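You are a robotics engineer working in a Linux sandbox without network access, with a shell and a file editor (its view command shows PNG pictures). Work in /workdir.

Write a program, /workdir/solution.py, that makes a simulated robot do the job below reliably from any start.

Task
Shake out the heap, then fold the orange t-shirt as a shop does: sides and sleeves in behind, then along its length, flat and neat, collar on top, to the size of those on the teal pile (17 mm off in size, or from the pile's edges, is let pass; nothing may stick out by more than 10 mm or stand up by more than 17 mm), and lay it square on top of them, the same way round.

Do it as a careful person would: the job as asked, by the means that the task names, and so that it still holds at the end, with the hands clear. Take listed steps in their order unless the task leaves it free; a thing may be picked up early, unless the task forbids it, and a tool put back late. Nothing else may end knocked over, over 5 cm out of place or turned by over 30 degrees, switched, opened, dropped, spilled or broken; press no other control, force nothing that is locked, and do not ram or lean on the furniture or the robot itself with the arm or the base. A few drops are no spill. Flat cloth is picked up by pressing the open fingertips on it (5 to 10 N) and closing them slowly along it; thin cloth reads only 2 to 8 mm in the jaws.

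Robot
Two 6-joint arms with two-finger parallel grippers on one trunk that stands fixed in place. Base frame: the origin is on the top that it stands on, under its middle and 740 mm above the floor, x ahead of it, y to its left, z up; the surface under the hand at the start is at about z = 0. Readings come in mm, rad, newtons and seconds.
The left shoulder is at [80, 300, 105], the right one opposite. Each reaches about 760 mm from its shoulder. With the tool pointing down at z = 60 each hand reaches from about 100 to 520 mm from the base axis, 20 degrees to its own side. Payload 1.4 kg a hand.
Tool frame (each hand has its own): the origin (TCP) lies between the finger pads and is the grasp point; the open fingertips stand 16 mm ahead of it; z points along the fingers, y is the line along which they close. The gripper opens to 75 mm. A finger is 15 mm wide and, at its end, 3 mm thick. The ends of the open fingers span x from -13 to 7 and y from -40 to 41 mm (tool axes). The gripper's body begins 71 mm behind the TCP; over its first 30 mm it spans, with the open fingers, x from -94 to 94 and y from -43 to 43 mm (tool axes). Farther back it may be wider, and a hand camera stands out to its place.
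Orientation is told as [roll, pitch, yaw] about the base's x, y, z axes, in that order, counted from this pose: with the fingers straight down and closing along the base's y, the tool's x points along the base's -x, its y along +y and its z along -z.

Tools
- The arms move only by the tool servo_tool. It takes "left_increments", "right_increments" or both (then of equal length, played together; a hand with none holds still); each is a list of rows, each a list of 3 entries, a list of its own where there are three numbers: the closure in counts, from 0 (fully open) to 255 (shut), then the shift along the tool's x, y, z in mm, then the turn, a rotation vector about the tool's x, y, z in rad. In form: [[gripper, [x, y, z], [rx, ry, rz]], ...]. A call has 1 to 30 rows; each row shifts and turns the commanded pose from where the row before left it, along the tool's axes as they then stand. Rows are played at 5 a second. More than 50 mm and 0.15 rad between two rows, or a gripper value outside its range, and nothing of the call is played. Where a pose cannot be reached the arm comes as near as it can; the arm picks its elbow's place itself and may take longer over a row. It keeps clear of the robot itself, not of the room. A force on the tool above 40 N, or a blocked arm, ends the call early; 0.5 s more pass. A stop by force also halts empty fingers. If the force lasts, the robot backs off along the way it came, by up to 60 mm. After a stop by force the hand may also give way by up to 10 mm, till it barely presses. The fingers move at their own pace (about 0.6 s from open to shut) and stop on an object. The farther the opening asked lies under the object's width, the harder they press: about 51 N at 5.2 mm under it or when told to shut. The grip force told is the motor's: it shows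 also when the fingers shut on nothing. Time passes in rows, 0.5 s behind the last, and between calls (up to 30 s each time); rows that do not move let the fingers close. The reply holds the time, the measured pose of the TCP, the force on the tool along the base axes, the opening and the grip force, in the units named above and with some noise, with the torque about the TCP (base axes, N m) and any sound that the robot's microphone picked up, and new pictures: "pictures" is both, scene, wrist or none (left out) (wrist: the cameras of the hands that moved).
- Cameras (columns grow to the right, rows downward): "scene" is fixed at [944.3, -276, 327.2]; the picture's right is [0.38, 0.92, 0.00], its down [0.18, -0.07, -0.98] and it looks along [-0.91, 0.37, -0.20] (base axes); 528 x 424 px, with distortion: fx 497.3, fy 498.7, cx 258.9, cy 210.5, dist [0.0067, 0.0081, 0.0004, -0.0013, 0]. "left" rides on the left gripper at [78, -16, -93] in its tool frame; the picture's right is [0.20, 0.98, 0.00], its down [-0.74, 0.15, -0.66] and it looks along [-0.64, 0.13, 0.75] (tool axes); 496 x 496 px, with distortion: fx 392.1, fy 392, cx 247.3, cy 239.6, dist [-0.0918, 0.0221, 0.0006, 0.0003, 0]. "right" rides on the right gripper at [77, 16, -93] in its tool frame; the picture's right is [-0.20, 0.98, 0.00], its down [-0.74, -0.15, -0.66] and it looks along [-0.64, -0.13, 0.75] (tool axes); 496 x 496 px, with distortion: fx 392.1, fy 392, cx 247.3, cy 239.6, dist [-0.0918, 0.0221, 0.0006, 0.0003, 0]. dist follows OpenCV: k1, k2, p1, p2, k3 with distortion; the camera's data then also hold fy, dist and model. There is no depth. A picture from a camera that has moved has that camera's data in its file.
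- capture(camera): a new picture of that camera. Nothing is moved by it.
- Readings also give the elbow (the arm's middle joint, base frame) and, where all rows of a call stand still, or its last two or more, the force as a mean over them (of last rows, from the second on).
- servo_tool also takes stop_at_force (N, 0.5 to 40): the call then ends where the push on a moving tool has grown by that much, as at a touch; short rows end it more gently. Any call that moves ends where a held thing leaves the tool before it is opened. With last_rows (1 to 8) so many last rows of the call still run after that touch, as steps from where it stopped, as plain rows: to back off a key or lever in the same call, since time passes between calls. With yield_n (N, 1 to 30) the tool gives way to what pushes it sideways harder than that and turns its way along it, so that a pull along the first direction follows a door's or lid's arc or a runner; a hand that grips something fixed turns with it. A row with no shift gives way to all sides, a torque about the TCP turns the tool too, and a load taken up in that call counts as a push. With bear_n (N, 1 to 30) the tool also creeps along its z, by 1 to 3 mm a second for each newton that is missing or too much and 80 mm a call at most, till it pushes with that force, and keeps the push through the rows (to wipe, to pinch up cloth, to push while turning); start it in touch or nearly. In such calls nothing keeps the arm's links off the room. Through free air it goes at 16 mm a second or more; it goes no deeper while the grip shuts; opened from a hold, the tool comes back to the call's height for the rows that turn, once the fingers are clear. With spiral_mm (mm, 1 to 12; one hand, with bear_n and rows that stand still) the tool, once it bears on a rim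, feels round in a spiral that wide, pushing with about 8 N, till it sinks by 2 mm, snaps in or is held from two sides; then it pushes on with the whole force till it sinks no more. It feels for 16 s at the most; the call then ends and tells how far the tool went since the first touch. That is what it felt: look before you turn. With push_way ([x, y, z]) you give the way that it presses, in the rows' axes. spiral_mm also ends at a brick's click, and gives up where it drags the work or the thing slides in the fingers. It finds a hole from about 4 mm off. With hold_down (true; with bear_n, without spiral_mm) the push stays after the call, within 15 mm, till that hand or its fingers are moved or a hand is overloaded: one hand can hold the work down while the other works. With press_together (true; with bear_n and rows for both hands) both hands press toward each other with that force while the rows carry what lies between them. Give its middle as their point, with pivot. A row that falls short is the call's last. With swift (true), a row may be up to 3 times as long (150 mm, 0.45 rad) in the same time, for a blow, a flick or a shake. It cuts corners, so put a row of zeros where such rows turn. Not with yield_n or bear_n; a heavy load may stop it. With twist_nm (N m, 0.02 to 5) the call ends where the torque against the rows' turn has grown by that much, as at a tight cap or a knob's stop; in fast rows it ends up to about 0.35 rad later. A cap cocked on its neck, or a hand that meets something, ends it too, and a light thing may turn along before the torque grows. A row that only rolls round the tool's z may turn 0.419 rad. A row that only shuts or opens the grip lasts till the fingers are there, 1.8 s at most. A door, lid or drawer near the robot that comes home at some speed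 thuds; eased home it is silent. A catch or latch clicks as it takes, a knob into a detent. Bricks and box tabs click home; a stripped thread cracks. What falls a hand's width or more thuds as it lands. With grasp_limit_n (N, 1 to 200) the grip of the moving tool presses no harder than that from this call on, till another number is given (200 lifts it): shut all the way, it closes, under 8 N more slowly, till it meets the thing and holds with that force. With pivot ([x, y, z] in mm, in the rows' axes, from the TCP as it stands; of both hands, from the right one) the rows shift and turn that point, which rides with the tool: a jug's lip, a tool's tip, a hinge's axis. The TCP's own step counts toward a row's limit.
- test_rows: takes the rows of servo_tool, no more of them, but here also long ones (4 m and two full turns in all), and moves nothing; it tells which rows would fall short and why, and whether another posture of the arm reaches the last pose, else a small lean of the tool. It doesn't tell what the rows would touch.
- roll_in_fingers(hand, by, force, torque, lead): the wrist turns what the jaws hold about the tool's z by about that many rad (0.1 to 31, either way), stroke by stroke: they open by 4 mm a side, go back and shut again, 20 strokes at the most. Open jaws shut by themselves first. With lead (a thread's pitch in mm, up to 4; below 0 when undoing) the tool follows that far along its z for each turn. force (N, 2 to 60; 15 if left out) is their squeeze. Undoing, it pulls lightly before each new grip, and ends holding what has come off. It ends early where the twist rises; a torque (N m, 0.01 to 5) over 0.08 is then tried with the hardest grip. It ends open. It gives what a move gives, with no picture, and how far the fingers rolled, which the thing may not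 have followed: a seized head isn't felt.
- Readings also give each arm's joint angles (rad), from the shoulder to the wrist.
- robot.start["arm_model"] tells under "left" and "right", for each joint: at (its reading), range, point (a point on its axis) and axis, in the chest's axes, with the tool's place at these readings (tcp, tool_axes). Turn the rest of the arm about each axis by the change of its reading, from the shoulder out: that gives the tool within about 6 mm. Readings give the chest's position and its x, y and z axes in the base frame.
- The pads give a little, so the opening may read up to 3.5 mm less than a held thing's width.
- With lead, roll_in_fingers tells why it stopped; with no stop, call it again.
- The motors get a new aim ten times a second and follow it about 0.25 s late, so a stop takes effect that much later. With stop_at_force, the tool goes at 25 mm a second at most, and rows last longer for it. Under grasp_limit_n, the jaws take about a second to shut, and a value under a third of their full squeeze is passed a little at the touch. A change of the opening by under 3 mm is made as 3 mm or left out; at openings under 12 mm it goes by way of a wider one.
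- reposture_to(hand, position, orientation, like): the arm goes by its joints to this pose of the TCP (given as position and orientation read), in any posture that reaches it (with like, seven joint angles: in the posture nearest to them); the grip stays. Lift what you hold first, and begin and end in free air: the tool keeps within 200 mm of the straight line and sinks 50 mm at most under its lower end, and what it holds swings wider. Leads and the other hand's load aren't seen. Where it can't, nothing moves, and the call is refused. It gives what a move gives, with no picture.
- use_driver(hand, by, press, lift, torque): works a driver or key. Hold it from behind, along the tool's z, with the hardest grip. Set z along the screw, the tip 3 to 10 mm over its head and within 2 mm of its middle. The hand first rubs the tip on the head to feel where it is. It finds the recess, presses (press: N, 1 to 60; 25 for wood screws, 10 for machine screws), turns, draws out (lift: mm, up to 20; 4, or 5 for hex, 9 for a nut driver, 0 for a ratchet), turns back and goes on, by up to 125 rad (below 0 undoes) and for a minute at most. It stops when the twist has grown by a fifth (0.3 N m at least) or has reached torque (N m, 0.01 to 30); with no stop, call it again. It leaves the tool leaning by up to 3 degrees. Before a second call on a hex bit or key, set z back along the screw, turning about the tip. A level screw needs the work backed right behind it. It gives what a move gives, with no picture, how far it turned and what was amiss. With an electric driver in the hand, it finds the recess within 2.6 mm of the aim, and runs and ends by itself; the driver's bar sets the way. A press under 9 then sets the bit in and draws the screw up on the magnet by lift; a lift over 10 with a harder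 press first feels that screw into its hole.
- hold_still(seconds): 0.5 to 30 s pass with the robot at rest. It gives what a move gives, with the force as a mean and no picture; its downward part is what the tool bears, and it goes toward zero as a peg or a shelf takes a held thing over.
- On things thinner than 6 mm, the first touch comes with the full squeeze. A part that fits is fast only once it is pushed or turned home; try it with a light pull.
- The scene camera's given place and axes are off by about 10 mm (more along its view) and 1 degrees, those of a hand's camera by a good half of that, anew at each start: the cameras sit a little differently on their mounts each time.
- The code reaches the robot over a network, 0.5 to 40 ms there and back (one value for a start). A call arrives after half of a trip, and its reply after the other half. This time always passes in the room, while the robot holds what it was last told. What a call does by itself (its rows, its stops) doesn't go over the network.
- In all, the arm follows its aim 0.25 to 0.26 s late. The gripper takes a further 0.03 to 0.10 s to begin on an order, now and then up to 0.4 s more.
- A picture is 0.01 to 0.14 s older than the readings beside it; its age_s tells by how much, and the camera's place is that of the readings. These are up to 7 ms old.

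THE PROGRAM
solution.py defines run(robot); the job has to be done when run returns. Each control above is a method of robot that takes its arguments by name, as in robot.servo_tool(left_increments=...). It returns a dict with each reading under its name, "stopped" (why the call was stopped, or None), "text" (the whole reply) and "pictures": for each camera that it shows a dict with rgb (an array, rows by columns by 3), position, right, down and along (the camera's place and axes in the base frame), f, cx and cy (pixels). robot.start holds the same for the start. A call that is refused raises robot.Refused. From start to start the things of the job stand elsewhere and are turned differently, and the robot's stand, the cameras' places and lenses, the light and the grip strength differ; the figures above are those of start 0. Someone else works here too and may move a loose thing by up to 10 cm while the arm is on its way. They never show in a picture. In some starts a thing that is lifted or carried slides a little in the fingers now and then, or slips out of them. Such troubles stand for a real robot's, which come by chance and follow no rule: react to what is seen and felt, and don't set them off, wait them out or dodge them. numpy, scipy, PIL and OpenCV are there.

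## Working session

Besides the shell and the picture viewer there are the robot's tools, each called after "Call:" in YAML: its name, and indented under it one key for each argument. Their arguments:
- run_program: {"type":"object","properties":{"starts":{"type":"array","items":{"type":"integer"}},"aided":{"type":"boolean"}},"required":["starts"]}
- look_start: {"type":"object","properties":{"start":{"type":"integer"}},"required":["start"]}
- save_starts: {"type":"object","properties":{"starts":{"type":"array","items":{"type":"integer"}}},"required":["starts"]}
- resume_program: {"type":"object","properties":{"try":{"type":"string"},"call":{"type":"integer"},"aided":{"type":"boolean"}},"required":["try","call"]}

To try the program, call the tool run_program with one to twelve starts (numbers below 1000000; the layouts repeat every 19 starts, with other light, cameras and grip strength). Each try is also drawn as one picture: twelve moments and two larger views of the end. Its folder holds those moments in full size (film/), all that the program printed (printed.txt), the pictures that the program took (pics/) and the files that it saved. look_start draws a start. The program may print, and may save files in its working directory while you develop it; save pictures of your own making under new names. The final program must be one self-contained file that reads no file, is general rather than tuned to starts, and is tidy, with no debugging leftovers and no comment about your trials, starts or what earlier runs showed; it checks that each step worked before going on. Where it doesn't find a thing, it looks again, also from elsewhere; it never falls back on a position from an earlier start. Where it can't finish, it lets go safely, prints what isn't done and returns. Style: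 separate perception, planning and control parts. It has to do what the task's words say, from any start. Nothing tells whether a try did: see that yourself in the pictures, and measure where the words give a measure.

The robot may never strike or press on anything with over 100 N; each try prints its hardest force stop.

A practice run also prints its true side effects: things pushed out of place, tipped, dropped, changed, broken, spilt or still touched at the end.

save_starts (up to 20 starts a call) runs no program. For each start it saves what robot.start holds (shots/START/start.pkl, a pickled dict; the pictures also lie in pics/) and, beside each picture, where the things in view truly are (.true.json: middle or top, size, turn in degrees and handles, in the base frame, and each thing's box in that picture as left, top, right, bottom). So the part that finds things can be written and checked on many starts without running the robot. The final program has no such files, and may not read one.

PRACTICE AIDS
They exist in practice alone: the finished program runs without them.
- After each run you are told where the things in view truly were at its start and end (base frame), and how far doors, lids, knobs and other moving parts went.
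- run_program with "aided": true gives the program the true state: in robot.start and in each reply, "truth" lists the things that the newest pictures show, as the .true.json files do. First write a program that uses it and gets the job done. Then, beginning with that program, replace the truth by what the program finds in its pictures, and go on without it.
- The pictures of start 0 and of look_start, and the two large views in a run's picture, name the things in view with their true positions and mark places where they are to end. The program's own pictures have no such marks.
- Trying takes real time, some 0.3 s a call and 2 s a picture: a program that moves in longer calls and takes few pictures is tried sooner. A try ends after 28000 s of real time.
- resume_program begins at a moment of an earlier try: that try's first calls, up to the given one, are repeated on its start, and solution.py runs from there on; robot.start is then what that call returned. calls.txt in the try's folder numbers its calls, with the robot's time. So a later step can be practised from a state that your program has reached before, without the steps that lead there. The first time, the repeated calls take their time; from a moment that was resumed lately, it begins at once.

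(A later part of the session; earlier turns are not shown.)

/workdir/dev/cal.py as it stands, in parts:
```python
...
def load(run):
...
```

```bash
cd /workdir; cat src/b_percept.py
```

```text
# ---------------------------------------------------------------- perception

# Half of the garment's pattern in its own frame, from the hem's corner to the back of the neck.
PATTERN = np.array([[434.5, 166.5], [168, 166.5], [186, 204], [97, 261], [84, 252],
                    [33, 162], [-5, 67.5], [-16.5, 54.5], [-5.5, 33]])
OUTLINE = np.vstack([PATTERN, [[0, 0]], PATTERN[::-1] * [1, -1]])
CLOTH_Z = 3.0
SEEN_TIPS = np.array([[3.5, -40.5, 18.0], [3.5, 40.5, 18.0]])    # the open tips' corners, tool axes
HIDDEN, TABLE, ORANGE, TEAL = range(4)


def grown(mask, pixels):
    return cv2.dilate(mask.astype(np.uint8), np.ones((2 * pixels + 1,) * 2, np.uint8)) > 0


def cleaned(mask, pixels):
    return cv2.morphologyEx(mask.astype(np.uint8), cv2.MORPH_OPEN, np.ones((pixels, pixels), np.uint8)) > 0


def classify(rgb):
    """Label each pixel by its colour; the robot's dark parts hide what lies behind them."""
    image = cv2.GaussianBlur(rgb.astype(np.float32), (0, 0), 0.8)
    red, green, blue = np.moveaxis(image, 2, 0)
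    total = image.sum(2) + 15
    orange = cleaned(((red - blue) / total > 0.24) & (red > 55), 3)
    teal = cleaned((np.minimum(green, blue + 6) - red) / total > 0.12, 3)
    dark = cleaned((image.max(2) < 75) & ~orange & ~teal, 5)
    labels = np.full(red.shape, TABLE, np.uint8)
    labels[dark] = HIDDEN
    labels[teal] = TEAL
    labels[orange] = ORANGE
    return labels


class View:
    """One picture, and the way between its pixels and the room."""

    def __init__(self, picture, arm=None, q=None):
        self.rgb, self.arm = picture["rgb"], arm
        self.lens = np.array([[picture["f"], 0, picture["cx"]], [0, picture["fy"], picture["cy"]], [0, 0, 1]])
        self.distortion = np.array(picture["dist"], float)
        axes = np.c_[picture["right"], picture["down"], picture["along"]]
        self.given = np.array(picture["position"], float), Rotation.from_matrix(axes).as_matrix()
        self.posture = arm.posture(q) if arm else None
        self.labels = classify(self.rgb)

    def on_mount(self, errors):
        place, axes = self.given
        return place + axes @ errors[6:9], axes @ turn(errors[9:12])

    def camera(self, errors=None):
        """The camera's place and axes, with the arm's errors taken out."""
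        if self.arm is None:
            return self.given
        errors = self.arm.errors if errors is None else errors
        rotation, shift = self.arm.correction(self.posture, errors)
        place, axes = self.on_mount(errors)
        return rotation @ place + shift, rotation @ axes

    def rays(self, pixels):
        flat = cv2.undistortPoints(np.float64(pixels).reshape(-1, 1, 2), self.lens, self.distortion)
        return np.c_[flat.reshape(-1, 2), np.ones(len(pixels))]

    def ground(self, pixels, z):
        place, axes = self.camera()
        rays = self.rays(pixels) @ axes.T
        return place[:2] + rays[:, :2] * (z - place[2]) / np.minimum(rays[:, 2:], -0.02)

    def pixels(self, points):
        """Where points of the room show; those out of the lens's field fall far outside."""
        place, axes = self.camera()
        local = (points - place) @ axes
        flat = local[..., :2] / np.maximum(local[..., 2:], 1.0)
        square = np.minimum((flat * flat).sum(-1, keepdims=True), 1.5)
        flat = flat * (1 + self.distortion[0] * square + self.distortion[1] * square * square)
        flat[local[..., 2] < 1] = -9
        return np.float32(np.clip(flat, -9, 9) * self.lens[[0, 1], [0, 1]] + self.lens[:2, 2])

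    def sample(self, image, points, smooth=False):
        return cv2.remap(image, self.pixels(points), None, cv2.INTER_LINEAR if smooth else cv2.INTER_NEAREST)

    def hide_links(self, joints, radius=60.0):
        """Blank what a chain of links may cover, but for cloth that plainly shows there."""
        place, axes = self.camera()
        points = np.vstack([np.linspace(a, b, 12) for a, b in zip(joints, joints[1:])])
        cover = np.zeros_like(self.labels)
        for pixel, depth in zip(self.pixels(points), (points - place) @ axes[:, 2]):
            if depth > 40:
                cv2.circle(cover, (int(pixel[0]), int(pixel[1])), int(self.lens[0, 0] * radius / depth), 1, -1)
        self.labels[(cover > 0) & (self.labels == TABLE)] = HIDDEN

    def outline(self, label, step=4, beside=(TABLE,)):
        """Pixels on the edge of a thing, where only the given things lie beside it."""
        unsure = grown(~np.isin(self.labels, (label, *beside)), 6)
        unsure[:3] = unsure[-3:] = unsure[:, :3] = unsure[:, -3:] = True
        contours, _ = cv2.findContours(np.uint8(self.labels == label), cv2.RETR_EXTERNAL, cv2.CHAIN_APPROX_NONE)
        pixels = np.vstack([np.zeros((0, 2), int)] + [c[::step, 0] for c in contours if cv2.contourArea(c) > 600])
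        return pixels[~unsure[pixels[:, 1], pixels[:, 0]]]


def find_fingers(views):
    """The open gripper's mask in a hand's pictures: it is dark in all of them. Also its two tips."""
    bright = np.percentile([cv2.GaussianBlur(v.rgb, (0, 0), 1).max(2) for v in views], 85, axis=0)
    count, parts, stats, _ = cv2.connectedComponentsWithStats(np.uint8(bright < 0.6 * np.median(bright[:130])))
    low = stats[:, cv2.CC_STAT_TOP] + stats[:, cv2.CC_STAT_HEIGHT] > 0.85 * len(bright)
    mask = np.isin(parts, [k for k in range(1, count) if low[k] and stats[k, cv2.CC_STAT_AREA] > 3000])
    tips = []
    for first, last in ((60, 250), (280, 440)):
        rows, columns = np.nonzero(mask[:, first:last])
        if len(rows) == 0:
            return mask, None
        tips.append([first + columns[rows <= rows.min() + 3].mean(), rows.min()])
    return mask, np.array(tips)


class TopView:
    """The table seen from above, put together from several views for a plane at height z."""

    def __init__(self, views, frame, u_range, v_range, z, cell=2.0):
        self.frame, self.cell = frame, cell
        self.u, self.v = np.arange(*u_range, cell), np.arange(*v_range, cell)
        self.uv = np.stack(np.meshgrid(self.u, self.v, indexing="ij"), -1)
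        points = np.dstack([frame.world(self.uv), np.full(self.uv.shape[:2], z)])
        votes = np.zeros((4, *self.uv.shape[:2]))
        colour = np.zeros(points.shape)
        for view in views:
            labels = view.sample(view.labels, points)
            ray = points - view.camera()[0]
            weight = (labels != HIDDEN) * (ray[..., 2] ** 2 / (ray * ray).sum(2)) ** 8
            colour += weight[..., None] * view.sample(view.rgb, points, smooth=True)
            for label in (TABLE, ORANGE, TEAL):
                votes[label] += weight * (labels == label)
        self.labels = votes.argmax(0)
        self.rgb = np.uint8(colour / np.maximum(votes.sum(0), 1e-30)[..., None])

    def blob(self, label):
        """Mask of the largest patch of a thing, its holes filled."""
        contours, _ = cv2.findContours(np.uint8(cleaned(self.labels == label, 3)),
                                       cv2.RETR_EXTERNAL, cv2.CHAIN_APPROX_NONE)
        mask = np.zeros(self.labels.shape, np.uint8)
        if contours:
            cv2.drawContours(mask, [max(contours, key=cv2.contourArea)], -1, 1, -1)
        return mask > 0


def whole_table(views, z):
    return TopView(views, Frame(np.zeros(2), 0.0), (-50, 900), (-850, 850), z, cell=5.0)


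def match_pattern(top):
    """The frame in which the flat shirt's pattern best covers the orange, and the share that agrees."""
    blob = top.blob(ORANGE)
    if blob.sum() * top.cell ** 2 < 20000:
        return None, 0.0
    score = np.float32(blob) - np.float32((top.labels != HIDDEN) & ~blob)
    half = int(330 / top.cell)
    score = np.pad(score, half)
    middle, best = np.array([210.0, 0.0]), (-np.inf, None)
    for angle in np.radians(np.arange(-180, 180, 4)):
        shape = np.zeros((2 * half + 1,) * 2, np.float32)
        corners = Frame(np.zeros(2), angle).world(OUTLINE - middle) / top.cell + half
        cv2.fillPoly(shape, [np.int32(np.round(corners[:, ::-1]))], 1.0)
        _, value, _, (column, row) = cv2.minMaxLoc(cv2.matchTemplate(score, shape, cv2.TM_CCORR))
        if value > best[0]:
            centre = top.frame.world(top.uv[row, column])
            best = value, Frame(centre - middle[0] * heading(angle), angle)
    return best[1], best[0] / blob.sum()


def slopes(function, values, indices=None):
    """Jacobian by small steps."""
    base = function(values)
    result = np.zeros((len(base), len(values)))
    for k in range(len(values)) if indices is None else indices:
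        result[:, k] = (function(values + 1e-5 * (np.arange(len(values)) == k)) - base) / 1e-5
    return base, result


def calibrate(arms, views, tips, shirt):
    """Fit both arms' errors and the shirt's frame so that all views show the flat shirt's pattern.

    The fingertips in the pictures tie each camera to its hand, and the hands are true at their
    start pose. Returns the shirt's frame and the median misfit in mm.
    """
    size = len(Arm.SPREAD)
    spread = np.r_[Arm.SPREAD, Arm.SPREAD, 100, 100, 1]
    state = np.r_[arms["left"].errors, arms["right"].errors, shirt.origin, shirt.angle]
    span = {hand: slice(k * size, (k + 1) * size) for k, hand in enumerate(HANDS)}
    edges = [(hand, view, view.outline(ORANGE)) for hand in HANDS for view in views if view.arm is arms[hand]]
    edges = [(hand, view, view.rays(pixels)) for hand, view, pixels in edges if len(pixels) > 10]
    misfit = [np.array([np.inf])]
    for round_ in range(14 if edges else 0):
        normal, gradient = np.diag(spread ** -2.0), np.r_[state[:-3], 0, 0, 0] / spread ** 2
        shirt, misfit = Frame(state[-3:-1], state[-1]), []

        def add(hand, residual, by_errors, weight=1.0, by_shirt=0.0):
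            jacobian = np.zeros((len(residual), len(state)))
            jacobian[:, span[hand]], jacobian[:, -3:] = by_errors, by_shirt
            normal[:] += (jacobian.T * weight) @ jacobian
            gradient[:] += jacobian.T @ (weight * residual)

        for hand, view, rays in edges:
            place, axes = view.camera(state[span[hand]])

            def twist(errors):
                moved, turned = view.camera(errors)
                return np.r_[(turned @ axes.T)[[2, 0, 1], [1, 2, 0]], moved]

            rays = rays @ axes.T
            depth = (CLOTH_Z - place[2]) / np.minimum(rays[:, 2], -0.05)
            reach = rays * depth[:, None]
            uv = shirt.local(reach + place)
            residual, outward, distance = nearest_edge(uv, OUTLINE)
            across = outward @ shirt.axes
            pull = np.c_[across, -(across * rays[:, :2]).sum(1) / np.minimum(rays[:, 2], -0.05)]
            noise = np.hypot(0.7, depth / view.lens[0, 0] * np.linalg.norm(pull, axis=1))
            weight = min(1, 25 / len(rays)) / (noise ** 2 + (distance / max(1.5, 20 * 0.6 ** round_)) ** 2)
            add(hand, residual, np.c_[cross(reach, pull), pull] @ slopes(twist, state[span[hand]])[1], weight,
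                np.c_[-across, outward[:, 0] * uv[:, 1] - outward[:, 1] * uv[:, 0]])
            misfit.append(distance)
        for hand, arm in arms.items():
            view = next(v for v in views if v.arm is arm)
            tcp, tool, _, _ = arm.chain(view.posture[0])

            def tip_misfit(errors):
                place, axes = view.on_mount(errors)
                local = (SEEN_TIPS @ tool.T + tcp - place) @ axes
                return (local / local[:, 2:] - view.rays(tips[hand]))[:, :2].ravel() * view.lens[0, 0] / 2

            def start_misfit(errors):
                rotation, shift = arm.correction(arm.posture(arm.home), errors)
                return (rotation @ arm.tcp + shift - arm.tcp) / 2

            add(hand, *slopes(start_misfit, state[span[hand]]))
            if tips[hand] is not None:
                add(hand, *slopes(tip_misfit, state[span[hand]], range(6, 12)))
        state = state - np.linalg.solve(normal, gradient)
    for hand in HANDS:
        arms[hand].errors = state[span[hand]]
    return Frame(state[-3:-1], state[-1]), float(np.median(np.concatenate(misfit)))
```

```bash
cd /workdir; cat src/c_control.py src/d_survey.py
```

```text
# ---------------------------------------------------------------- control

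def closure(opening):
    return int(np.clip(round(255 * (1 - opening / FULL_OPEN)), 0, 255))


class Driver:
    """Moves the arms along paths given in true coordinates, and keeps what they report.

    A path is a list of (joint readings, opening in mm), one for each row.
    """
    ROW_MM, ROW_RAD = 48.0, 0.145

    def __init__(self, robot):
        self.robot, self.reply = robot, robot.start
        chest = np.array(self.reply["chest position"])
        self.arms = {hand: Arm(self.reply["arm_model"][hand], chest) for hand in HANDS}
        self.aim, self.told = {}, {}
        self.opening = {hand: FULL_OPEN for hand in HANDS}
        for hand in HANDS:
            self.take_up(hand)

    def joints(self, hand):
        return np.array(self.reply[hand + "_joint angles"])[Arm.JOINTS]

    def pose(self, hand):
        return self.arms[hand].true_pose(self.joints(hand))

    def aimed(self, hand):
        return self.arms[hand].true_pose(self.aim[hand])

    def width(self, hand):
        return self.reply[hand + "_gripper_width"]

    def take_up(self, hand):
        """Count the next rows from where the hand stands."""
        self.aim[hand] = self.joints(hand)
        self.told[hand] = self.arms[hand].chain(self.aim[hand])[:2]

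    def rows_between(self, hand, first, second, pace=1.0):
        (p0, r0), (p1, r1) = (self.arms[hand].chain(q)[:2] for q in (first, second))
        return max(np.linalg.norm(p1 - p0) / self.ROW_MM, np.linalg.norm(turn_between(r0, r1)) / self.ROW_RAD) / pace

    def play(self, paths, pictures="none", swift=False, **options):
        """Play the hands' paths together. Returns whether they were played to the end as asked."""
        count = max(len(path) for path in paths.values())
        paths = {hand: path + path[-1:] * (count - len(path)) for hand, path in paths.items()}
        last, steps = dict(self.aim), []
        for k in range(count):
            need = max(self.rows_between(hand, last[hand], path[k][0], 3 if swift else 1)
                       for hand, path in paths.items())
            for share in np.linspace(0, 1, 2 if need <= 1 else int(need * 1.15) + 2)[1:]:
                steps.append({hand: (last[hand] + share * (path[k][0] - last[hand]), path[k][1])
                              for hand, path in paths.items()})
            last.update({hand: path[k][0] for hand, path in paths.items()})
        if swift:
            options["swift"] = True
        for first in range(0, len(steps), 30):
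            rows = {hand + "_increments": [self.row(hand, *step[hand]) for step in steps[first:first + 30]]
                    for hand in paths}
            self.reply = self.robot.servo_tool(pictures=pictures if first + 30 >= len(steps) else "none",
                                               **rows, **options)
            short = [hand for hand in paths if hand + " hand out of reach" in self.reply["text"]]
            if short or self.reply["stopped"]:
                for hand in paths if self.reply["stopped"] else short:
                    self.take_up(hand)
                return False
        return True

    def row(self, hand, q, opening):
        (p0, r0), (p1, r1) = self.told[hand], self.arms[hand].chain(q)[:2]
        self.told[hand], self.aim[hand], self.opening[hand] = (p1, r1), q, opening
        return [closure(opening), (r0.T @ (p1 - p0)).tolist(), (r0.T @ turn_between(r0, r1)).tolist()]

    def by_joints(self, hand, goal, opening=None, pace=1.0):
        """Path that turns all joints evenly to the goal."""
        start, opening = self.aim[hand], self.opening[hand] if opening is None else opening
        marks = np.linspace(start, goal, 7)
        need = 6 * max(self.rows_between(hand, a, b, pace) for a, b in zip(marks, marks[1:]))
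        return [(q, opening) for q in np.linspace(start, goal, int(need * 1.03) + 2)[1:]]

    def through(self, hand, poses):
        """Path through true poses (fingertips, tool axes, opening)."""
        q, path = self.aim[hand], []
        for tip, tool, opening in poses:
            q, _ = self.arms[hand].solve(tip, tool, q)
            path.append((q, opening))
        return path

    def straight(self, hand, tip, tool=None, opening=None, step=40.0, rows=1):
        """Path along a straight line."""
        start, axes = self.aimed(hand)
        swing = np.zeros(3) if tool is None else turn_between(axes, tool)
        before = self.opening[hand]
        change = 0.0 if opening is None else opening - before
        rows = int(np.ceil(max(rows, np.linalg.norm(tip - start) / step, np.linalg.norm(swing) / 0.13)))
        return self.through(hand, [(start + s * (tip - start), turn(s * swing) @ axes, before + s * change)
                                   for s in np.linspace(0, 1, rows + 1)[1:]])

    def still(self, hand, rows=1, opening=None):
        return [(self.aim[hand], self.opening[hand] if opening is None else opening)] * rows


class Eyes:
    """Aims the hand cameras and takes views."""
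    WRISTS = {1: (1.45, 1.2, 1.9), -1: (1.45, 1.94, -1.9)}     # rolled either way, the camera looks down
    FREE_RAY = np.array([0.0, -0.25, 1.0])                      # the middle of what the fingers leave free
    PARK = np.array([-0.45, -0.15, 1.6, 1.4, 1.57, 0.0])

    def __init__(self, driver):
        self.driver, self.mount, self.fingers = driver, {}, {}
        for hand in HANDS:
            place, axes = View(driver.reply["pictures"][hand]).given
            tcp, tool = driver.told[hand]
            self.mount[hand] = tool.T @ (place - tcp) - TIP, tool.T @ axes

    def posture_for(self, hand, target, roll, height=410.0):
        """Joint readings from which the hand's camera looks down on the target."""
        arm = self.driver.arms[hand]
        place, axes = self.mount[hand]

        def misfit(q):
            tip, tool = arm.true_pose(np.r_[q, self.WRISTS[roll]])
            eye, ray = tip + tool @ place, tool @ axes @ self.FREE_RAY
            hit = eye[:2] - ray[:2] * eye[2] / min(ray[2], -0.2)
            return np.r_[hit - target, 2 * (eye[2] - height), 3000 * min(0.0, q[1] + 0.42), 3000 * max(0.0, q[1] - 0.45)]

        q = np.array([bearing(target - arm.foot) * arm.axes[0, 2] - 0.35 * roll, -0.2, 1.5])
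        for _ in range(12):
            residual, jacobian = slopes(misfit, q)
            q = q - np.clip(np.linalg.lstsq(jacobian, residual, rcond=None)[0], -0.25, 0.25)
        return np.r_[q, self.WRISTS[roll]]

    def park(self, *hands):
        self.driver.play({hand: self.driver.by_joints(hand, self.PARK, FULL_OPEN, 2) for hand in hands}, swift=True)

    def look_from(self, postures):
        """Move the given hands to these joint readings and take their cameras' views."""
        driver = self.driver
        paths = {hand: driver.by_joints(hand, q, FULL_OPEN, 2) for hand, q in postures.items()}
        if not driver.play({hand: path + path[-1:] * 2 for hand, path in paths.items()}, "wrist", swift=True):
            driver.play({hand: driver.still(hand, 2, FULL_OPEN) for hand in postures}, "wrist")
        return [self.view(hand) for hand in postures]

    def view(self, hand):
        driver = self.driver
        view = View(driver.reply["pictures"][hand], driver.arms[hand], driver.joints(hand))
        if hand in self.fingers:
            view.labels[self.fingers[hand]] = HIDDEN
        for other in HANDS:
            tcp, _, points, _ = driver.arms[other].chain(driver.joints(other))
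            foot = lifted(points[0], 0)
            view.hide_links([foot, *points[1:3]] if other == hand else [foot, *points[1:], tcp])
        return view

    def look_at(self, hand, target, roll=None, height=410.0):
        if roll is None:
            roll = 1 if self.driver.aim[hand][5] > 0 else -1
        return self.look_from({hand: self.posture_for(hand, np.asarray(target), roll, height)})[0]


def tool_axes(yaw, lean=(0.0, 0.0)):
    """Tool pointing down, its camera toward yaw + 180 degrees, the fingers leaning by a vector (rad)."""
    return turn([lean[1], -lean[0], 0.0]) @ turn([0.0, 0.0, yaw]) @ TOOL_DOWN


def survey(driver, eyes):
    """Look over the table, find the flat shirt, and calibrate both arms on it."""
    arms, views = driver.arms, []
    eyes.park(*HANDS)
    for swing in (-0.9, -0.35, 0.1):
        views += eyes.look_from({hand: np.r_[swing, -0.2, 1.45, Eyes.WRISTS[1]] for hand in HANDS})
    for hand, other in (HANDS, HANDS[::-1]):
        driver.play({other: driver.by_joints(other, np.r_[-0.6, -0.2, 1.45, Eyes.WRISTS[1]], pace=2)}, swift=True)
        views += eyes.look_from({hand: np.r_[0.6, -0.2, 1.45, Eyes.WRISTS[1]]})
    shirt, agreement = match_pattern(whole_table(views, CLOTH_Z))
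    if shirt is None:
        raise Trouble("no orange shirt was found")
    corners = shirt.world([[410, 140], [410, -140], [120, 190], [120, -190]])
    for hand, other in (HANDS[::-1], HANDS):
        arm = arms[hand]
        eyes.park(other)
        reach = np.linalg.norm(corners - arm.foot, axis=1)
        for roll in (1, -1):
            for k in np.argsort(reach * -roll):
                if 230 < reach[k] < 700:
                    views.append(eyes.look_at(hand, corners[k], roll))
        for k in np.argsort(np.abs(reach - 440))[:2]:
            out = unit(corners[k] - arm.foot)
            tip = arm.foot + out * np.clip(reach[k] - 20, 260, 500)
            q, miss = arm.solve(lifted(tip, 130), tool_axes(bearing(out), 0.4 * out))
            if miss < 1 and reach[k] < 640:
                views += eyes.look_from({hand: q})
    eyes.park(*HANDS)
    tips = {}
    for hand in HANDS:
        own = [view for view in views if view.arm is arms[hand]]
        mask, tips[hand] = find_fingers(own)
        eyes.fingers[hand] = grown(mask, 3)
        for view in own:
            view.labels[eyes.fingers[hand]] = HIDDEN
    shirt, misfit = calibrate(arms, views, tips, shirt)
    return shirt, misfit, agreement, views
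```

```bash
cd /workdir; cat src/x_dev.py; cat dev/e4.py; cat dev/mk.sh dev/sheet.py dev/load.py
```

```text
import pickle, time, os, sys
np.set_printoptions(precision=1, suppress=True, linewidth=200)
T0 = time.time()
LOG = open('log.txt', 'w')
def say(*a):
    print(*a, file=LOG, flush=True)
def things(reply, name='orange'):
    t = reply.get('truth') or []
    t = t['things'] if isinstance(t, dict) else t
    return [x for x in t if name in x['name']]
_play = Driver.play
NCALL = [0]
def play(self, paths, *a, **k):
    ok = _play(self, paths, *a, **k)
    r = self.reply
    for h in paths:
        p, R = self.pose(h); c, _ = self.aimed(h)
        say(f"  [{NCALL[0]}] {sys._getframe(1).f_code.co_name:10s} t={r['clock']:.1f} real={time.time()-T0:.0f} {h[0]} aim{c} off{p-c} z{np.round(R[:,2]*100).astype(int)} F{np.array(r[h+'_wrist_force'])} w={r[h+'_gripper_width']}", '' if ok else 'FAIL %s %s' % (r['stopped'], [x for x in r['text'].split('\n') if 'reach' in x]))
    return ok
Driver.play = play
class Counted:
    def __init__(s, r): s.r = r; s.start = r.start; s.Refused = r.Refused
    def __getattr__(s, n):
        def f(*a, **k):
            NCALL[0] += 1
            return getattr(s.r, n)(*a, **k)
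        return f
def tell(d, frame, tag):
    for x in things(d.reply):
        say(tag, 'own', np.c_[frame.local(np.array(x['own_corners'])), np.array(x['own_corners'])[:, 2]].round().astype(int).tolist(), 'neck', frame.local(x['neck']).round(), 'top', x['top_z'], 'open', x['lies_open'], {k: v for k, v in x.items() if k not in ('own_corners', 'neck', 'top_z', 'lies_open', 'corners', 'centre', 'name', 'box')})
def draw(views, frame, name, z=8, ur=(-60, 500), vr=(-300, 300)):
    t = TopView(views, frame, ur, vr, z, 1.0); im = t.rgb.copy()
    for v in (-94.5, 94.5): im[::6, int(v - vr[0])] = (0, 0, 255)
    for u in (0, 217, 434):
        if ur[0] < u < ur[1]: im[int(u - ur[0]), ::6] = (0, 0, 255)
    cv2.imwrite(name + '.png', im[..., ::-1])
import re
START = int(re.findall(r'start(\d+)', os.getcwd())[-1]) if 'start' in os.getcwd() else -1
def setup(robot):
    f = f'/workdir/cache/{START}.pkl'
    r = Counted(robot)
    if os.path.exists(f):
        s, e, sh, fingers = pickle.load(open(f, 'rb'))
        now = robot.start; r.start = s
        d = Driver(r); eyes = Eyes(d); d.reply = now; eyes.fingers = fingers
        for h in HANDS: d.arms[h].errors = e[h]; d.take_up(h); d.opening[h] = 75. if d.width(h) > 20 else 0.
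        shirt = Frame(*sh)
        if now['clock'] == 0: eyes.park(*HANDS)
    else:
        d = Driver(r); eyes = Eyes(d)
        shirt, misfit, agree, views = survey(d, eyes)
        pickle.dump((robot.start, {h: d.arms[h].errors for h in HANDS}, (shirt.origin, shirt.angle), eyes.fingers), open(f, 'wb'))
    return d, eyes, shirt
def snap(d, name, *cams):
    for c in cams:
        cv2.imwrite(f'{name}_{c}.png', d.robot.capture(camera=c)['pictures'][c]['rgb'][..., ::-1])
STIFF = np.array([80., 80, 80, 10, 10, 10])
def pressed(arm, q, newtons):
    tcp, tool, points, axes = arm.chain(q)
    return q + cross(axes, tcp + tool @ TIP - points) @ (-newtons * UP) / 1000 / STIFF
def pick_tool(arm, tips, closing, extra=(0, 0)):
    best = None
    for yaw in (bearing(closing) + np.pi / 2, bearing(closing) - np.pi / 2):
        for lean in (0, .15, .3, .45, .6, .7, -.15, -.3):
            ok = True
            for t in tips:
                q, miss = arm.solve(t, tool_axes(yaw, lean * heading(yaw) + np.array(extra)), margin=0.08)
                ok &= miss < 1
            cost = abs(lean) + 0.1 * abs(q[5])
            if ok and (best is None or cost < best[0]): best = cost, yaw, lean
    if best is None: raise Trouble('no tool')
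    return best[1:]
def pinch(d, grasps, force=5., rows=6, keep=1.0, roll=0.0):
    # grasps: hand -> (inner point, outward dir, opening, yaw, lean)
    T = {h: tool_axes(g[3], g[4] * heading(g[3]) + roll * g[1]) for h, g in grasps.items()}
    mid = {h: g[0] + g[1] * g[2] / 2 for h, g in grasps.items()}
    d.play({h: d.by_joints(h, d.arms[h].solve(lifted(mid[h], 70), T[h])[0], grasps[h][2], 2) for h in grasps}, swift=True)
    d.play({h: d.straight(h, lifted(mid[h], 14), T[h], step=30) for h in grasps})
    for h in grasps:
        off = lifted(mid[h], 14) - d.pose(h)[0]; mid[h] = mid[h] + 0.7 * off[:2]
    def press(h, s, w):
        g = grasps[h]
        q, _ = d.arms[h].solve(lifted(mid[h] - g[1] * s * keep * g[2] / 2, 2), T[h], d.aim[h])
        return pressed(d.arms[h], q, force), w
    d.play({h: d.straight(h, lifted(mid[h], 2), T[h], rows=1) + [press(h, 0, grasps[h][2])] * 2 for h in grasps}, 'wrist')
    for h in grasps:
        tcp, tool, points, axes = d.arms[h].chain(d.joints(h))
        say('   dq', (d.aim[h] - d.joints(h)) * 1000, 'tau', -(cross(axes, tcp - points) @ d.reply[h + '_wrist_force']) / 10 - 100 * axes @ d.reply[h + '_torque'], 'tipz', d.pose(h)[0][2])
    d.play({h: [press(h, s, grasps[h][2] * (1 - s)) for s in np.linspace(0, 1, rows + 1)[1:]] + [press(h, 1, 0)] for h in grasps}, 'wrist')
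    return T
def arc(d, h, a, b, T, height, z1, lean1, n=12, out=None):
    P = []
    for s in np.linspace(0, 1, n + 1):
        th = np.pi * s
        P.append((lifted(a + (b - a) * (1 - np.cos(th)) / 2, 4 + (z1 - 4) * s + height * np.sin(th)), turn(s * np.array([lean1[1], -lean1[0], 0])) @ T, 0.))
    return d.through(h, P)
def overview(d, eyes, shirt, name, z=8):
    V = []
    for h, pts in (('left', [(110, 90), (340, 90)]), ('right', [(110, -90), (340, -90)])):
        for p in pts: V.append(eyes.look_at(h, shirt.world(p), 1))
        eyes.park(h)
    draw(V, shirt, name, z); tell(d, shirt, name)
    return V
def side(d,eyes,shirt,sg,kind,name,lean=0.5,margin=22,opening=36,keep=1.0,hk=0.7):
    h='left' if sg>0 else 'right'; o='right' if sg>0 else 'left'
    G={'sleeve':([140,233],[0.54,0.84]),'hem':([412,166.5],[0,1]),'mid':([240,166.5],[0,1])}
    jobs={h:kind} if kind!='two' else {h:'sleeve',o:'hem'}
    grasps={};ends={}
    for hh,k in jobs.items():
        e,n=np.array(G[k][0],float),np.array(G[k][1],float)
        inner=e-margin*n; end=np.array([inner[0],189-inner[1]+8])
        a,b=shirt.world(inner*[1,sg]),shirt.world(end*[1,sg]); out=(n*[1,sg])@shirt.axes
        yaw,ln=pick_tool(d.arms[hh],[lifted(a,2),lifted(b,15),lifted((a+b)/2,hk*(inner[1]-94))],out)
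        say(name,hh,k,'yaw %.2f lean %.2f'%(yaw,ln))
        grasps[hh]=(a,out,opening,yaw,ln); ends[hh]=(a,b,hk*(inner[1]-94))
    T=pinch(d,grasps,keep=keep); tell(d,shirt,name+' pinched')
    outw=sg*shirt.axes[1]
    P={hh:arc(d,hh,a,b,T[hh],H,16,lean*outw) for hh,(a,b,H) in ends.items()}
    d.play({hh:p[:7] for hh,p in P.items()},'both'); tell(d,shirt,name+' top')
    d.play({hh:p[7:] for hh,p in P.items()},'both'); tell(d,shirt,name+' over')
    d.play({hh:d.still(hh,2,30) for hh in P},'wrist')
    d.play({hh:d.straight(hh,d.aimed(hh)[0]+lifted(-40*outw,60),step=20) for hh in P},'both')
    eyes.park(*P)
    overview(d,eyes,shirt,name)
def run(robot):
    d,eyes,shirt=setup(robot)
    A,B={2:('sleeve','hem'),6:('hem','mid'),12:('mid','sleeve'),1:('two','mid')}[START]
    side(d,eyes,shirt,1,A,'m1')
    side(d,eyes,shirt,-1,B,'m2',lean=0.0,margin=28,opening=40,keep=0.5)
#!/bin/bash
cd /workdir; cat src/a_head.py src/b_percept.py src/c_control.py src/d_survey.py src/x_dev.py "$@" > solution.py; python3 -m py_compile solution.py; date
import sys,glob,os
from PIL import Image,ImageDraw
def sheet(files,out='/workdir/tmp.png',cols=4,w=400):
    ims=[Image.open(f).convert('RGB') for f in files]
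    ims=[i.resize((w,int(i.height*w/i.width)),Image.LANCZOS) for i in ims]
    h=max(i.height for i in ims);rows=(len(ims)+cols-1)//cols
    W=Image.new('RGB',(w*min(cols,len(ims)),h*rows))
    for k,(i,f) in enumerate(zip(ims,files)):
        ImageDraw.Draw(i).text((3,3),os.path.basename(f)[:-4],fill=(255,255,0))
        W.paste(i,((k%cols)*w,(k//cols)*h))
    W.save(out)
if __name__=='__main__':
    sheet(sys.argv[3:],cols=int(sys.argv[1]),w=int(sys.argv[2]))
import sys,pickle,os
src=''.join(open('/workdir/src/'+f).read() for f in('a_head.py','b_percept.py','c_control.py','d_survey.py'))
exec(src)
np.set_printoptions(precision=1, suppress=True, linewidth=200)
def load_survey(run):
    s,V,e,sh,f=pickle.load(open(run+'/survey.pkl','rb'))
    arms={h:Arm(s['arm_model'][h],np.array(s['chest position'])) for h in HANDS}
    for h in HANDS: arms[h].errors=e[h]
    views=[]
    for rgb,lab,lens,dist,given,post,h in V:
        v=View.__new__(View);v.rgb,v.labels,v.lens,v.distortion,v.given,v.posture,v.arm=rgb,lab,lens,dist,given,post,arms[h];views.append(v)
    return s,arms,views,Frame(*sh)
```

View /workdir/start0/pics/000_scene.png

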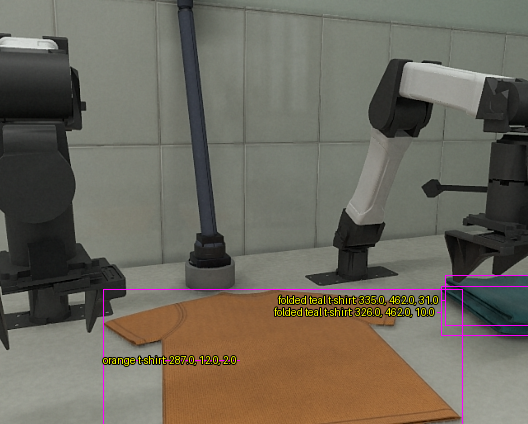

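View /workdir/tmp.png

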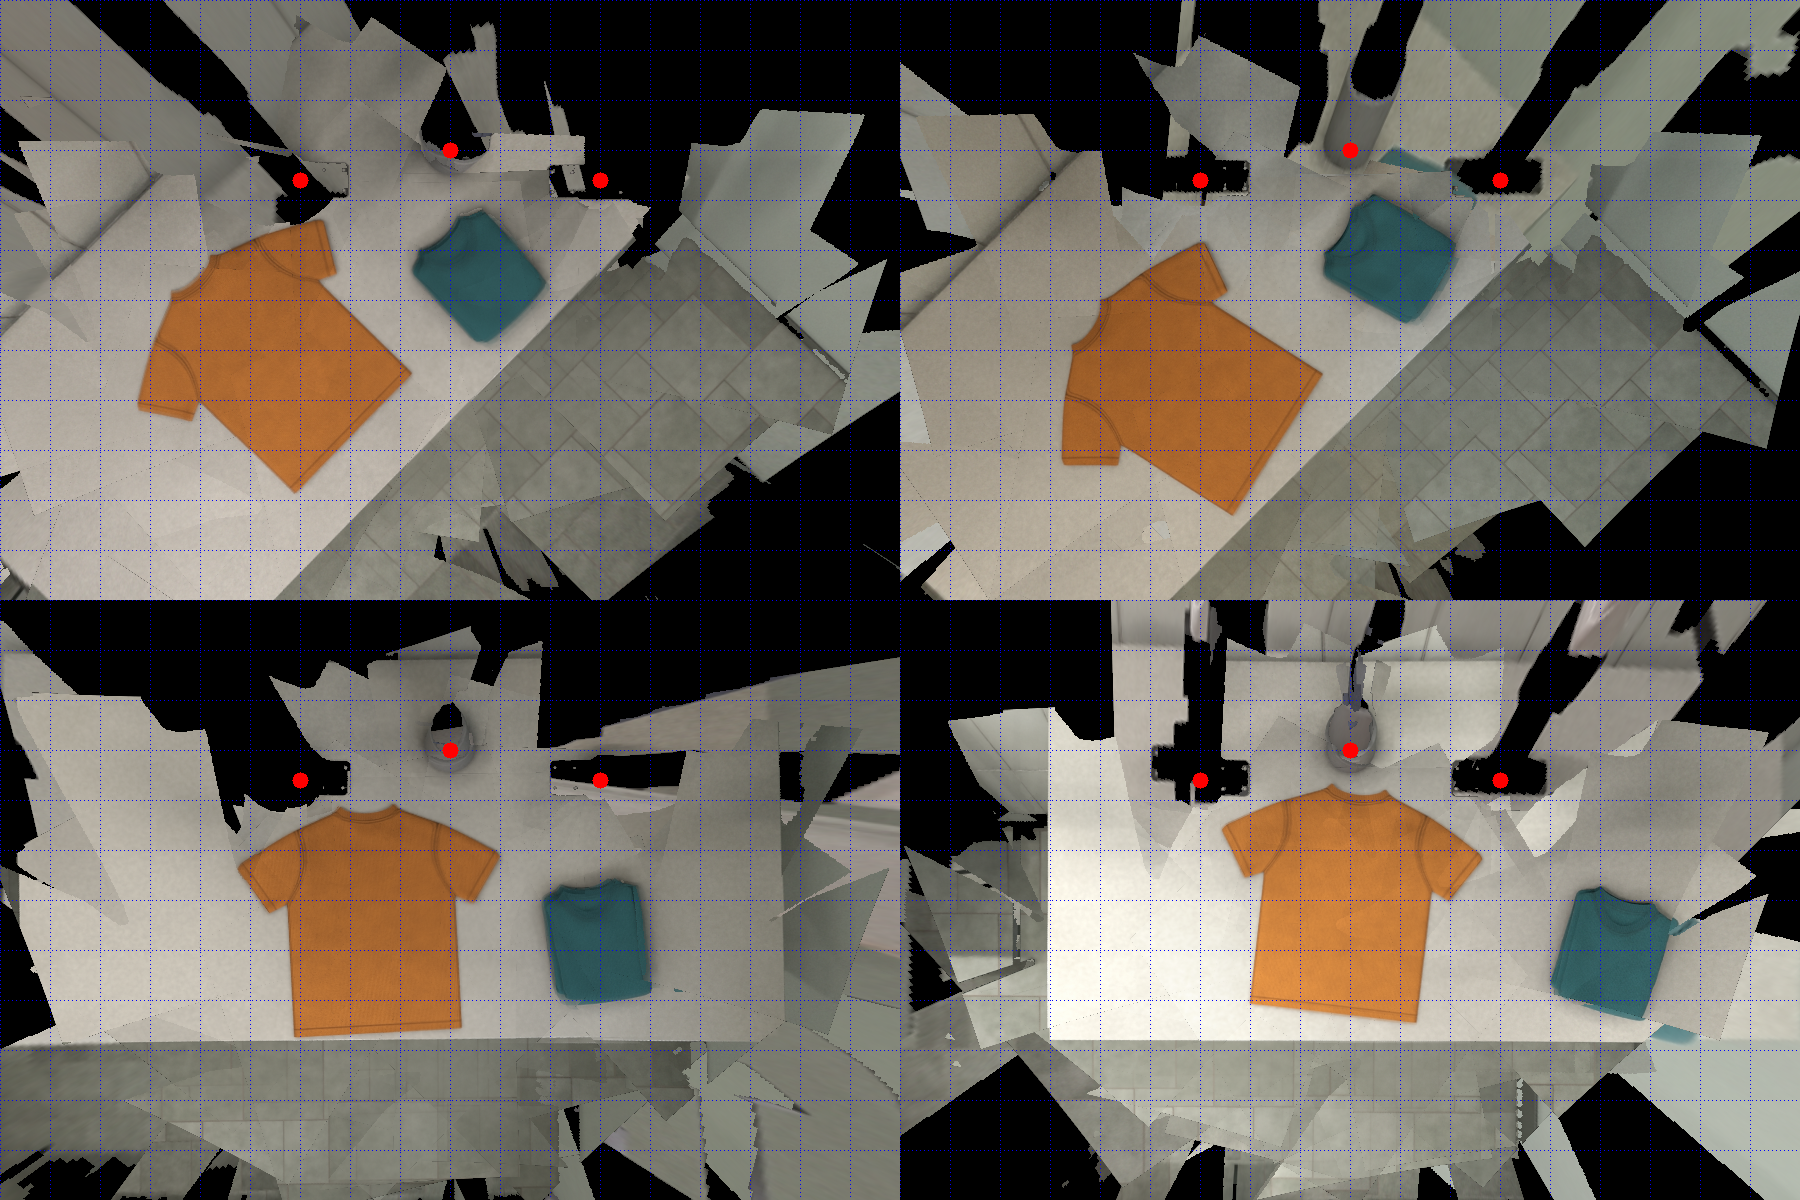

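```bash
cd /workdir; ls runs runs/007* | head -120; python3 - <<'E'
import json,glob
for s in range(19):
    t=json.load(open(glob.glob(f'shots/{s}/pics/*scene.true.json')[0]))
    t=t['things'] if isinstance(t,dict) else t
    if s in (0,3): print(t)
E
```

```text
runs:
002_start1
004_start5
005_start0
005_start10
005_start16
005_start5
006_start1
006_start12
006_start14
006_start16
006_start2
006_start3
006_start5
006_start6
007_start1
007_start12
007_start2
007_start6

runs/007_start1:
calls.txt
film
film.png
log.txt
m1.png
m2.png
pics
printed.txt
solution.py

runs/007_start12:
calls.txt
film
film.png
log.txt
m1.png
m2.png
pics
printed.txt
solution.py

runs/007_start2:
calls.txt
film
film.png
log.txt
m1.png
m2.png
pics
printed.txt
solution.py

runs/007_start6:
calls.txt
film
film.png
log.txt
m1.png
m2.png
pics
printed.txt
solution.py
[{'name': 'orange t-shirt', 'centre': [287.0, 12.0, 2.0], 'corners': [[547.0, 129.0, 2.0], [225.0, 282.0, 3.0], [124.0, -212.0, 3.0], [481.0, -197.0, 2.0]], 'top_z': 8.0, 'own_corners': [[547.0, 129.0, 2.0], [481.0, -197.0, 2.0], [124.0, -212.0, 3.0], [225.0, 282.0, 3.0]], 'lies_open': 1.0, 'neck': [88.0, 53.0, 2.0], 'box': [103, 289, 462, 429]}, {'name': 'folded teal t-shirt', 'centre': [335.0, 462.0, 31.0], 'size': [189.0, 229.0, 21.0], 'yaw': 76.0, 'tilt': 0, 'foot_top_z': [21.0, 42.0], 'box': [445, 275, 529, 325]}, {'name': 'folded teal t-shirt', 'centre': [326.0, 462.0, 10.0], 'size': [189.0, 229.0, 21.0], 'yaw': 74.0, 'tilt': 0, 'foot_top_z': [-2.0, 22.0], 'box': [441, 286, 529, 335]}]
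[{'name': 'orange t-shirt', 'centre': [399.0, -358.0, 2.0], 'corners': [[680.0, -310.0, 2.0], [443.0, -76.0, 2.0], [138.0, -262.0, 3.0], [498.0, -617.0, 3.0]], 'top_z': 10.0, 'own_corners': [[443.0, -76.0, 2.0], [680.0, -310.0, 2.0], [498.0, -617.0, 3.0], [138.0, -262.0, 3.0]], 'lies_open': 1.0, 'neck': [256.0, -502.0, 2.0], 'box': [-12, 285, 228, 365]}, {'name': 'folded teal t-shirt', 'centre': [250.0, 57.0, 31.0], 'size': [189.0, 229.0, 21.0], 'yaw': 132.0, 'tilt': 0, 'foot_top_z': [21.0, 42.0], 'box': [264, 308, 401, 358]}, {'name': 'folded teal t-shirt', 'centre': [243.0, 50.0, 10.0], 'size': [189.0, 229.0, 21.0], 'yaw': 130.0, 'tilt': 0, 'foot_top_z': [-2.0, 22.0], 'box': [262, 319, 392, 371]}]
```

```bash
cd /workdir; python3 dev/sheet.py 4 450 runs/007_start{2,6,12,1}/m1.png runs/007_start{2,6,12,1}/m2.png; ls runs/007_start2/pics | head -80; cat runs/007_start2/log.txt | cut -c1-220 | head -60
```

```text
000_left.json
000_left.png
000_right.json
000_right.png
000_scene.json
000_scene.png
004_left.json
004_left.png
005_left.json
005_left.png
007_left.json
007_left.png
007_scene.json
007_scene.png
008_left.json
008_left.png
008_scene.json
008_scene.png
009_left.json
009_left.png
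010_left.json
010_left.png
010_scene.json
010_scene.png
012_left.json
012_left.png
013_left.json
013_left.png
016_right.json
016_right.png
017_right.json
017_right.png
022_right.json
022_right.png
024_right.json
024_right.png
025_right.json
025_right.png
025_scene.json
025_scene.png
026_right.json
026_right.png
026_scene.json
026_scene.png
027_right.json
027_right.png
028_right.json
028_right.png
028_scene.json
028_scene.png
030_left.json
030_left.png
031_left.json
031_left.png
034_right.json
034_right.png
035_right.json
035_right.png
  [1] park       t=1.3 real=1 l aim[282.5 413.4 201.1] off[ 2.2  2.1 -4.7] z[ 27  14 -95] F[1.4 0.  1.1] w=75.1 
  [1] park       t=1.3 real=1 r aim[ 285.6 -411.   200.5] off[ 1.2 -1.  -0.3] z[ 28  -8 -96] F[ 0.9 -0.2  2.7] w=75.1 
m1 left sleeve yaw -0.54 lean 0.00
  [2] pinch      t=2.8 real=3 l aim[214.2 200.9  70. ] off[8.3 1.  4.2] z[   1   -1 -100] F[0. 0. 1.] w=36.0 
  [3] pinch      t=3.8 real=4 l aim[214.2 200.9  14. ] off[ 7.5 -0.5  3.1] z[   1   -1 -100] F[-0.5  0.5  1.4] w=36.0 
  [4] pinch      t=4.9 real=10 l aim[209.7 201.1  -2.7] off[ 4.7 -0.4  7.6] z[   1   -1 -100] F[ 0.6 -0.6  8.3] w=36.0 
   dq [ 11.3   6.2  29.3 -29.1   2.7  13.2] tau [  0.6 147.9 181.1 -16.1  20.7  -5.3] tipz 4.861283517836442
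  [5] pinch      t=6.9 real=25 l aim[200.6 185.9  -2.8] off[5.6 2.7 7.9] z[   2    1 -100] F[2.1 1.2 7.4] w=2.4 
m1 pinched own [[438, 167, 2], [433, -166, 2], [86, -247, 2], [101, 250, 6]] neck [2. 6.] top 16.0 open 1.0 {}
  [6] side       t=8.8 real=41 l aim[209.4  68.4  93.8] off[ 1.5  0.8 -1.8] z[ -1  23 -97] F[-0.8  3.  -0.7] w=2.0 
m1 top own [[437, 109, 17], [433, -165, 2], [86, -247, 2], [114, 134, 95]] neck [3. 7.] top 108.0 open 0.87 {}
  [7] side       t=11.6 real=65 l aim[ 272.  -181.   -14.6] off[ 5.6 -2.  21.5] z[ 26 -12 -96] F[0.  1.7 4.4] w=2.0 
m1 over own [[427, 33, 19], [433, -166, 2], [86, -248, 1], [181, -146, 29]] neck [ 23. -61.] top 34.0 open 0.58 {}
  [8] side       t=12.8 real=75 l aim[ 272.  -181.   -14.6] off[ 6.4 -1.5 21. ] z[ 26 -12 -96] F[0.8 0.9 7.1] w=29.9 
  [9] side       t=14.1 real=84 l aim[ 260.8 -188.4   26.2] off[  1.2   3.7 -10.7] z[ 26 -14 -96] F[-0.3  0.9 -0.1] w=30.3 
  [10] park       t=16.7 real=91 l aim[282.5 413.4 201.1] off[6.6 3.8 1. ] z[ 27  14 -95] F[ 1.5 -0.1  0.7] w=74.8 
  [11] look_from  t=18.6 real=93 l aim[168.8  71.2 266.8] off[3.8 2.8 1.6] z[  5 -50 -86] F[-0.3  0.3  0.1] w=74.8 
  [12] look_from  t=20.2 real=95 l aim[379.2  87.2 276.3] off[-1.4  5.8  1.7] z[ 21 -44 -87] F[-0.9  0.5 -1.1] w=74.8 
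  [13] park       t=21.8 real=96 l aim[282.5 413.4 201.1] off[ 1.  7. -2.] z[ 26  13 -96] F[ 0.3 -0.3  1.8] w=74.8 
  [14] look_from  t=23.7 real=99 r aim[ 205.9 -100.5  258. ] off[5.1 0.1 2.2] z[  9  49 -86] F[0.2 0.6 0.1] w=75.1 
  [15] look_from  t=25.3 real=100 r aim[ 387.6 -136.2  277.2] off[-4.6  0.5 -1.4] z[ 23  44 -87] F[-1.2 -0.1 -1.5] w=75.1 
  [16] park       t=27.1 real=102 r aim[ 285.6 -411.   200.5] off[3.1 0.7 2.4] z[ 28  -8 -96] F[ 1.6 -0.3  1.4] w=75.1 
m1 own [[419, 20, 19], [423, -180, 2], [77, -256, 1], [166, -159, 39]] neck [ 16. -65.] top 40.0 open 0.58 {}
m2 right hem yaw 0.03 lean 0.15
  [17] pinch      t=29.2 real=104 r aim[ 500.7 -178.2   70. ] off[ 1.5 -0.7 -4.1] z[ 14   1 -99] F[-4.1 -0.5 -1.3] w=40.1 
  [18] pinch      t=30.1 real=105 r aim[ 500.7 -178.2   13.9] off[ 3.9  1.2 -3.8] z[ 14   1 -99] F[ 2.9  1.1 -0.1] w=40.1 
  [19] pinch      t=31.2 real=111 r aim[ 490.9 -180.8  -13.6] off[11.5  3.2 14.7] z[ 16   1 -99] F[3.2 0.8 7.6] w=40.1 
   dq [ 2.5 15.5 33.1  1.9  6.5  4.5] tau [  4.8 361.2 274.5  75.8   1.4  -2.8] tipz 1.0979216993660206
  [20] pinch      t=33.2 real=121 r aim[ 490.6 -171.   -13.8] off[ 9.6 -1.6 15.7] z[ 16   1 -99] F[-0.4 -0.9  6.5] w=2.0 
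m2 pinched own [[426, 8, 16], [420, -165, 1], [76, -255, 1], [167, -160, 39]] neck [ 16. -65.] top 40.0 open 0.57 {}
  [21] side       t=35.1 real=134 r aim[ 498.8 -118.2   41.2] off[-1.2 -2.5  2.4] z[ 15   1 -99] F[-2.7 -1.2 -1. ] w=2.0 
m2 top own [[425, 12, 15], [416, -106, 34], [82, -257, 2], [169, -155, 41]] neck [ 18. -69.] top 55.0 open 0.52 {}
  [22] side       t=36.9 real=146 r aim[497.5 -78.3  16. ] off[-0.2 -0.3  4.6] z[ 15   1 -99] F[1.  0.5 0.5] w=2.0 
m2 over own [[428, 21, 15], [418, -68, 16], [104, -257, 2], [179, -151, 43]] neck [ 26. -74.] top 54.0 open 0.5 {}
  [23] side       t=38.0 real=152 r aim[497.5 -78.3  16. ] off[-0.3 -0.3  4. ] z[ 15   1 -99] F[-1.4 -2.3 -0.3] w=29.9 
  [24] side       t=39.4 real=157 r aim[518.7 -25.7  70.7] off[ -1.1  -3.8 -11.2] z[ 30  10 -95] F[ 1.5  0.4 -1.1] w=29.9 
  [25] park       t=41.5 real=159 r aim[ 285.6 -411.   200.5] off[3.4 1.2 1.1] z[ 28  -9 -96] F[ 1.8 -0.9  1. ] w=74.8 
  [26] look_from  t=43.4 real=161 l aim[168.8  71.2 266.8] off[ 3.5  1.6 -2.6] z[  6 -51 -86] F[ 0.3 -1.   0.8] w=74.8 
  [27] look_from  t=45.0 real=163 l aim[379.2  87.2 276.3] off[-1.6  0.1  0. ] z[ 21 -44 -87] F[-1.6  0.1 -0.6] w=74.8 
  [28] park       t=46.8 real=164 l aim[282.5 413.4 201.1] off[-4.7 -2.8 -0.8] z[ 26  13 -96] F[0.  0.3 0.6] w=74.8 
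  [29] look_from  t=48.7 real=166 r aim[ 205.9 -100.5  258. ] off[ 5.7 -0.7 -1.6] z[ 10  49 -86] F[ 1.4 -0.5  0.2] w=74.8 
  [30] look_from  t=50.3 real=169 r aim[ 387.6 -136.2  277.2] off[ 0.1 -2.4 -1.3] z[ 23  44 -87] F[-1.6  0.2 -1. ] w=74.8 
  [31] park       t=52.1 real=170 r aim[ 285.6 -411.   200.5] off[ 1.  -1.6 -1. ] z[ 28  -7 -96] F[ 1.3 -0.6  1.1] w=74.8 
m2 own [[428, 21, 15], [417, -76, 15], [101, -258, 1], [181, -156, 40]] neck [ 26. -74.] top 48.0 open 0.52 {}
```

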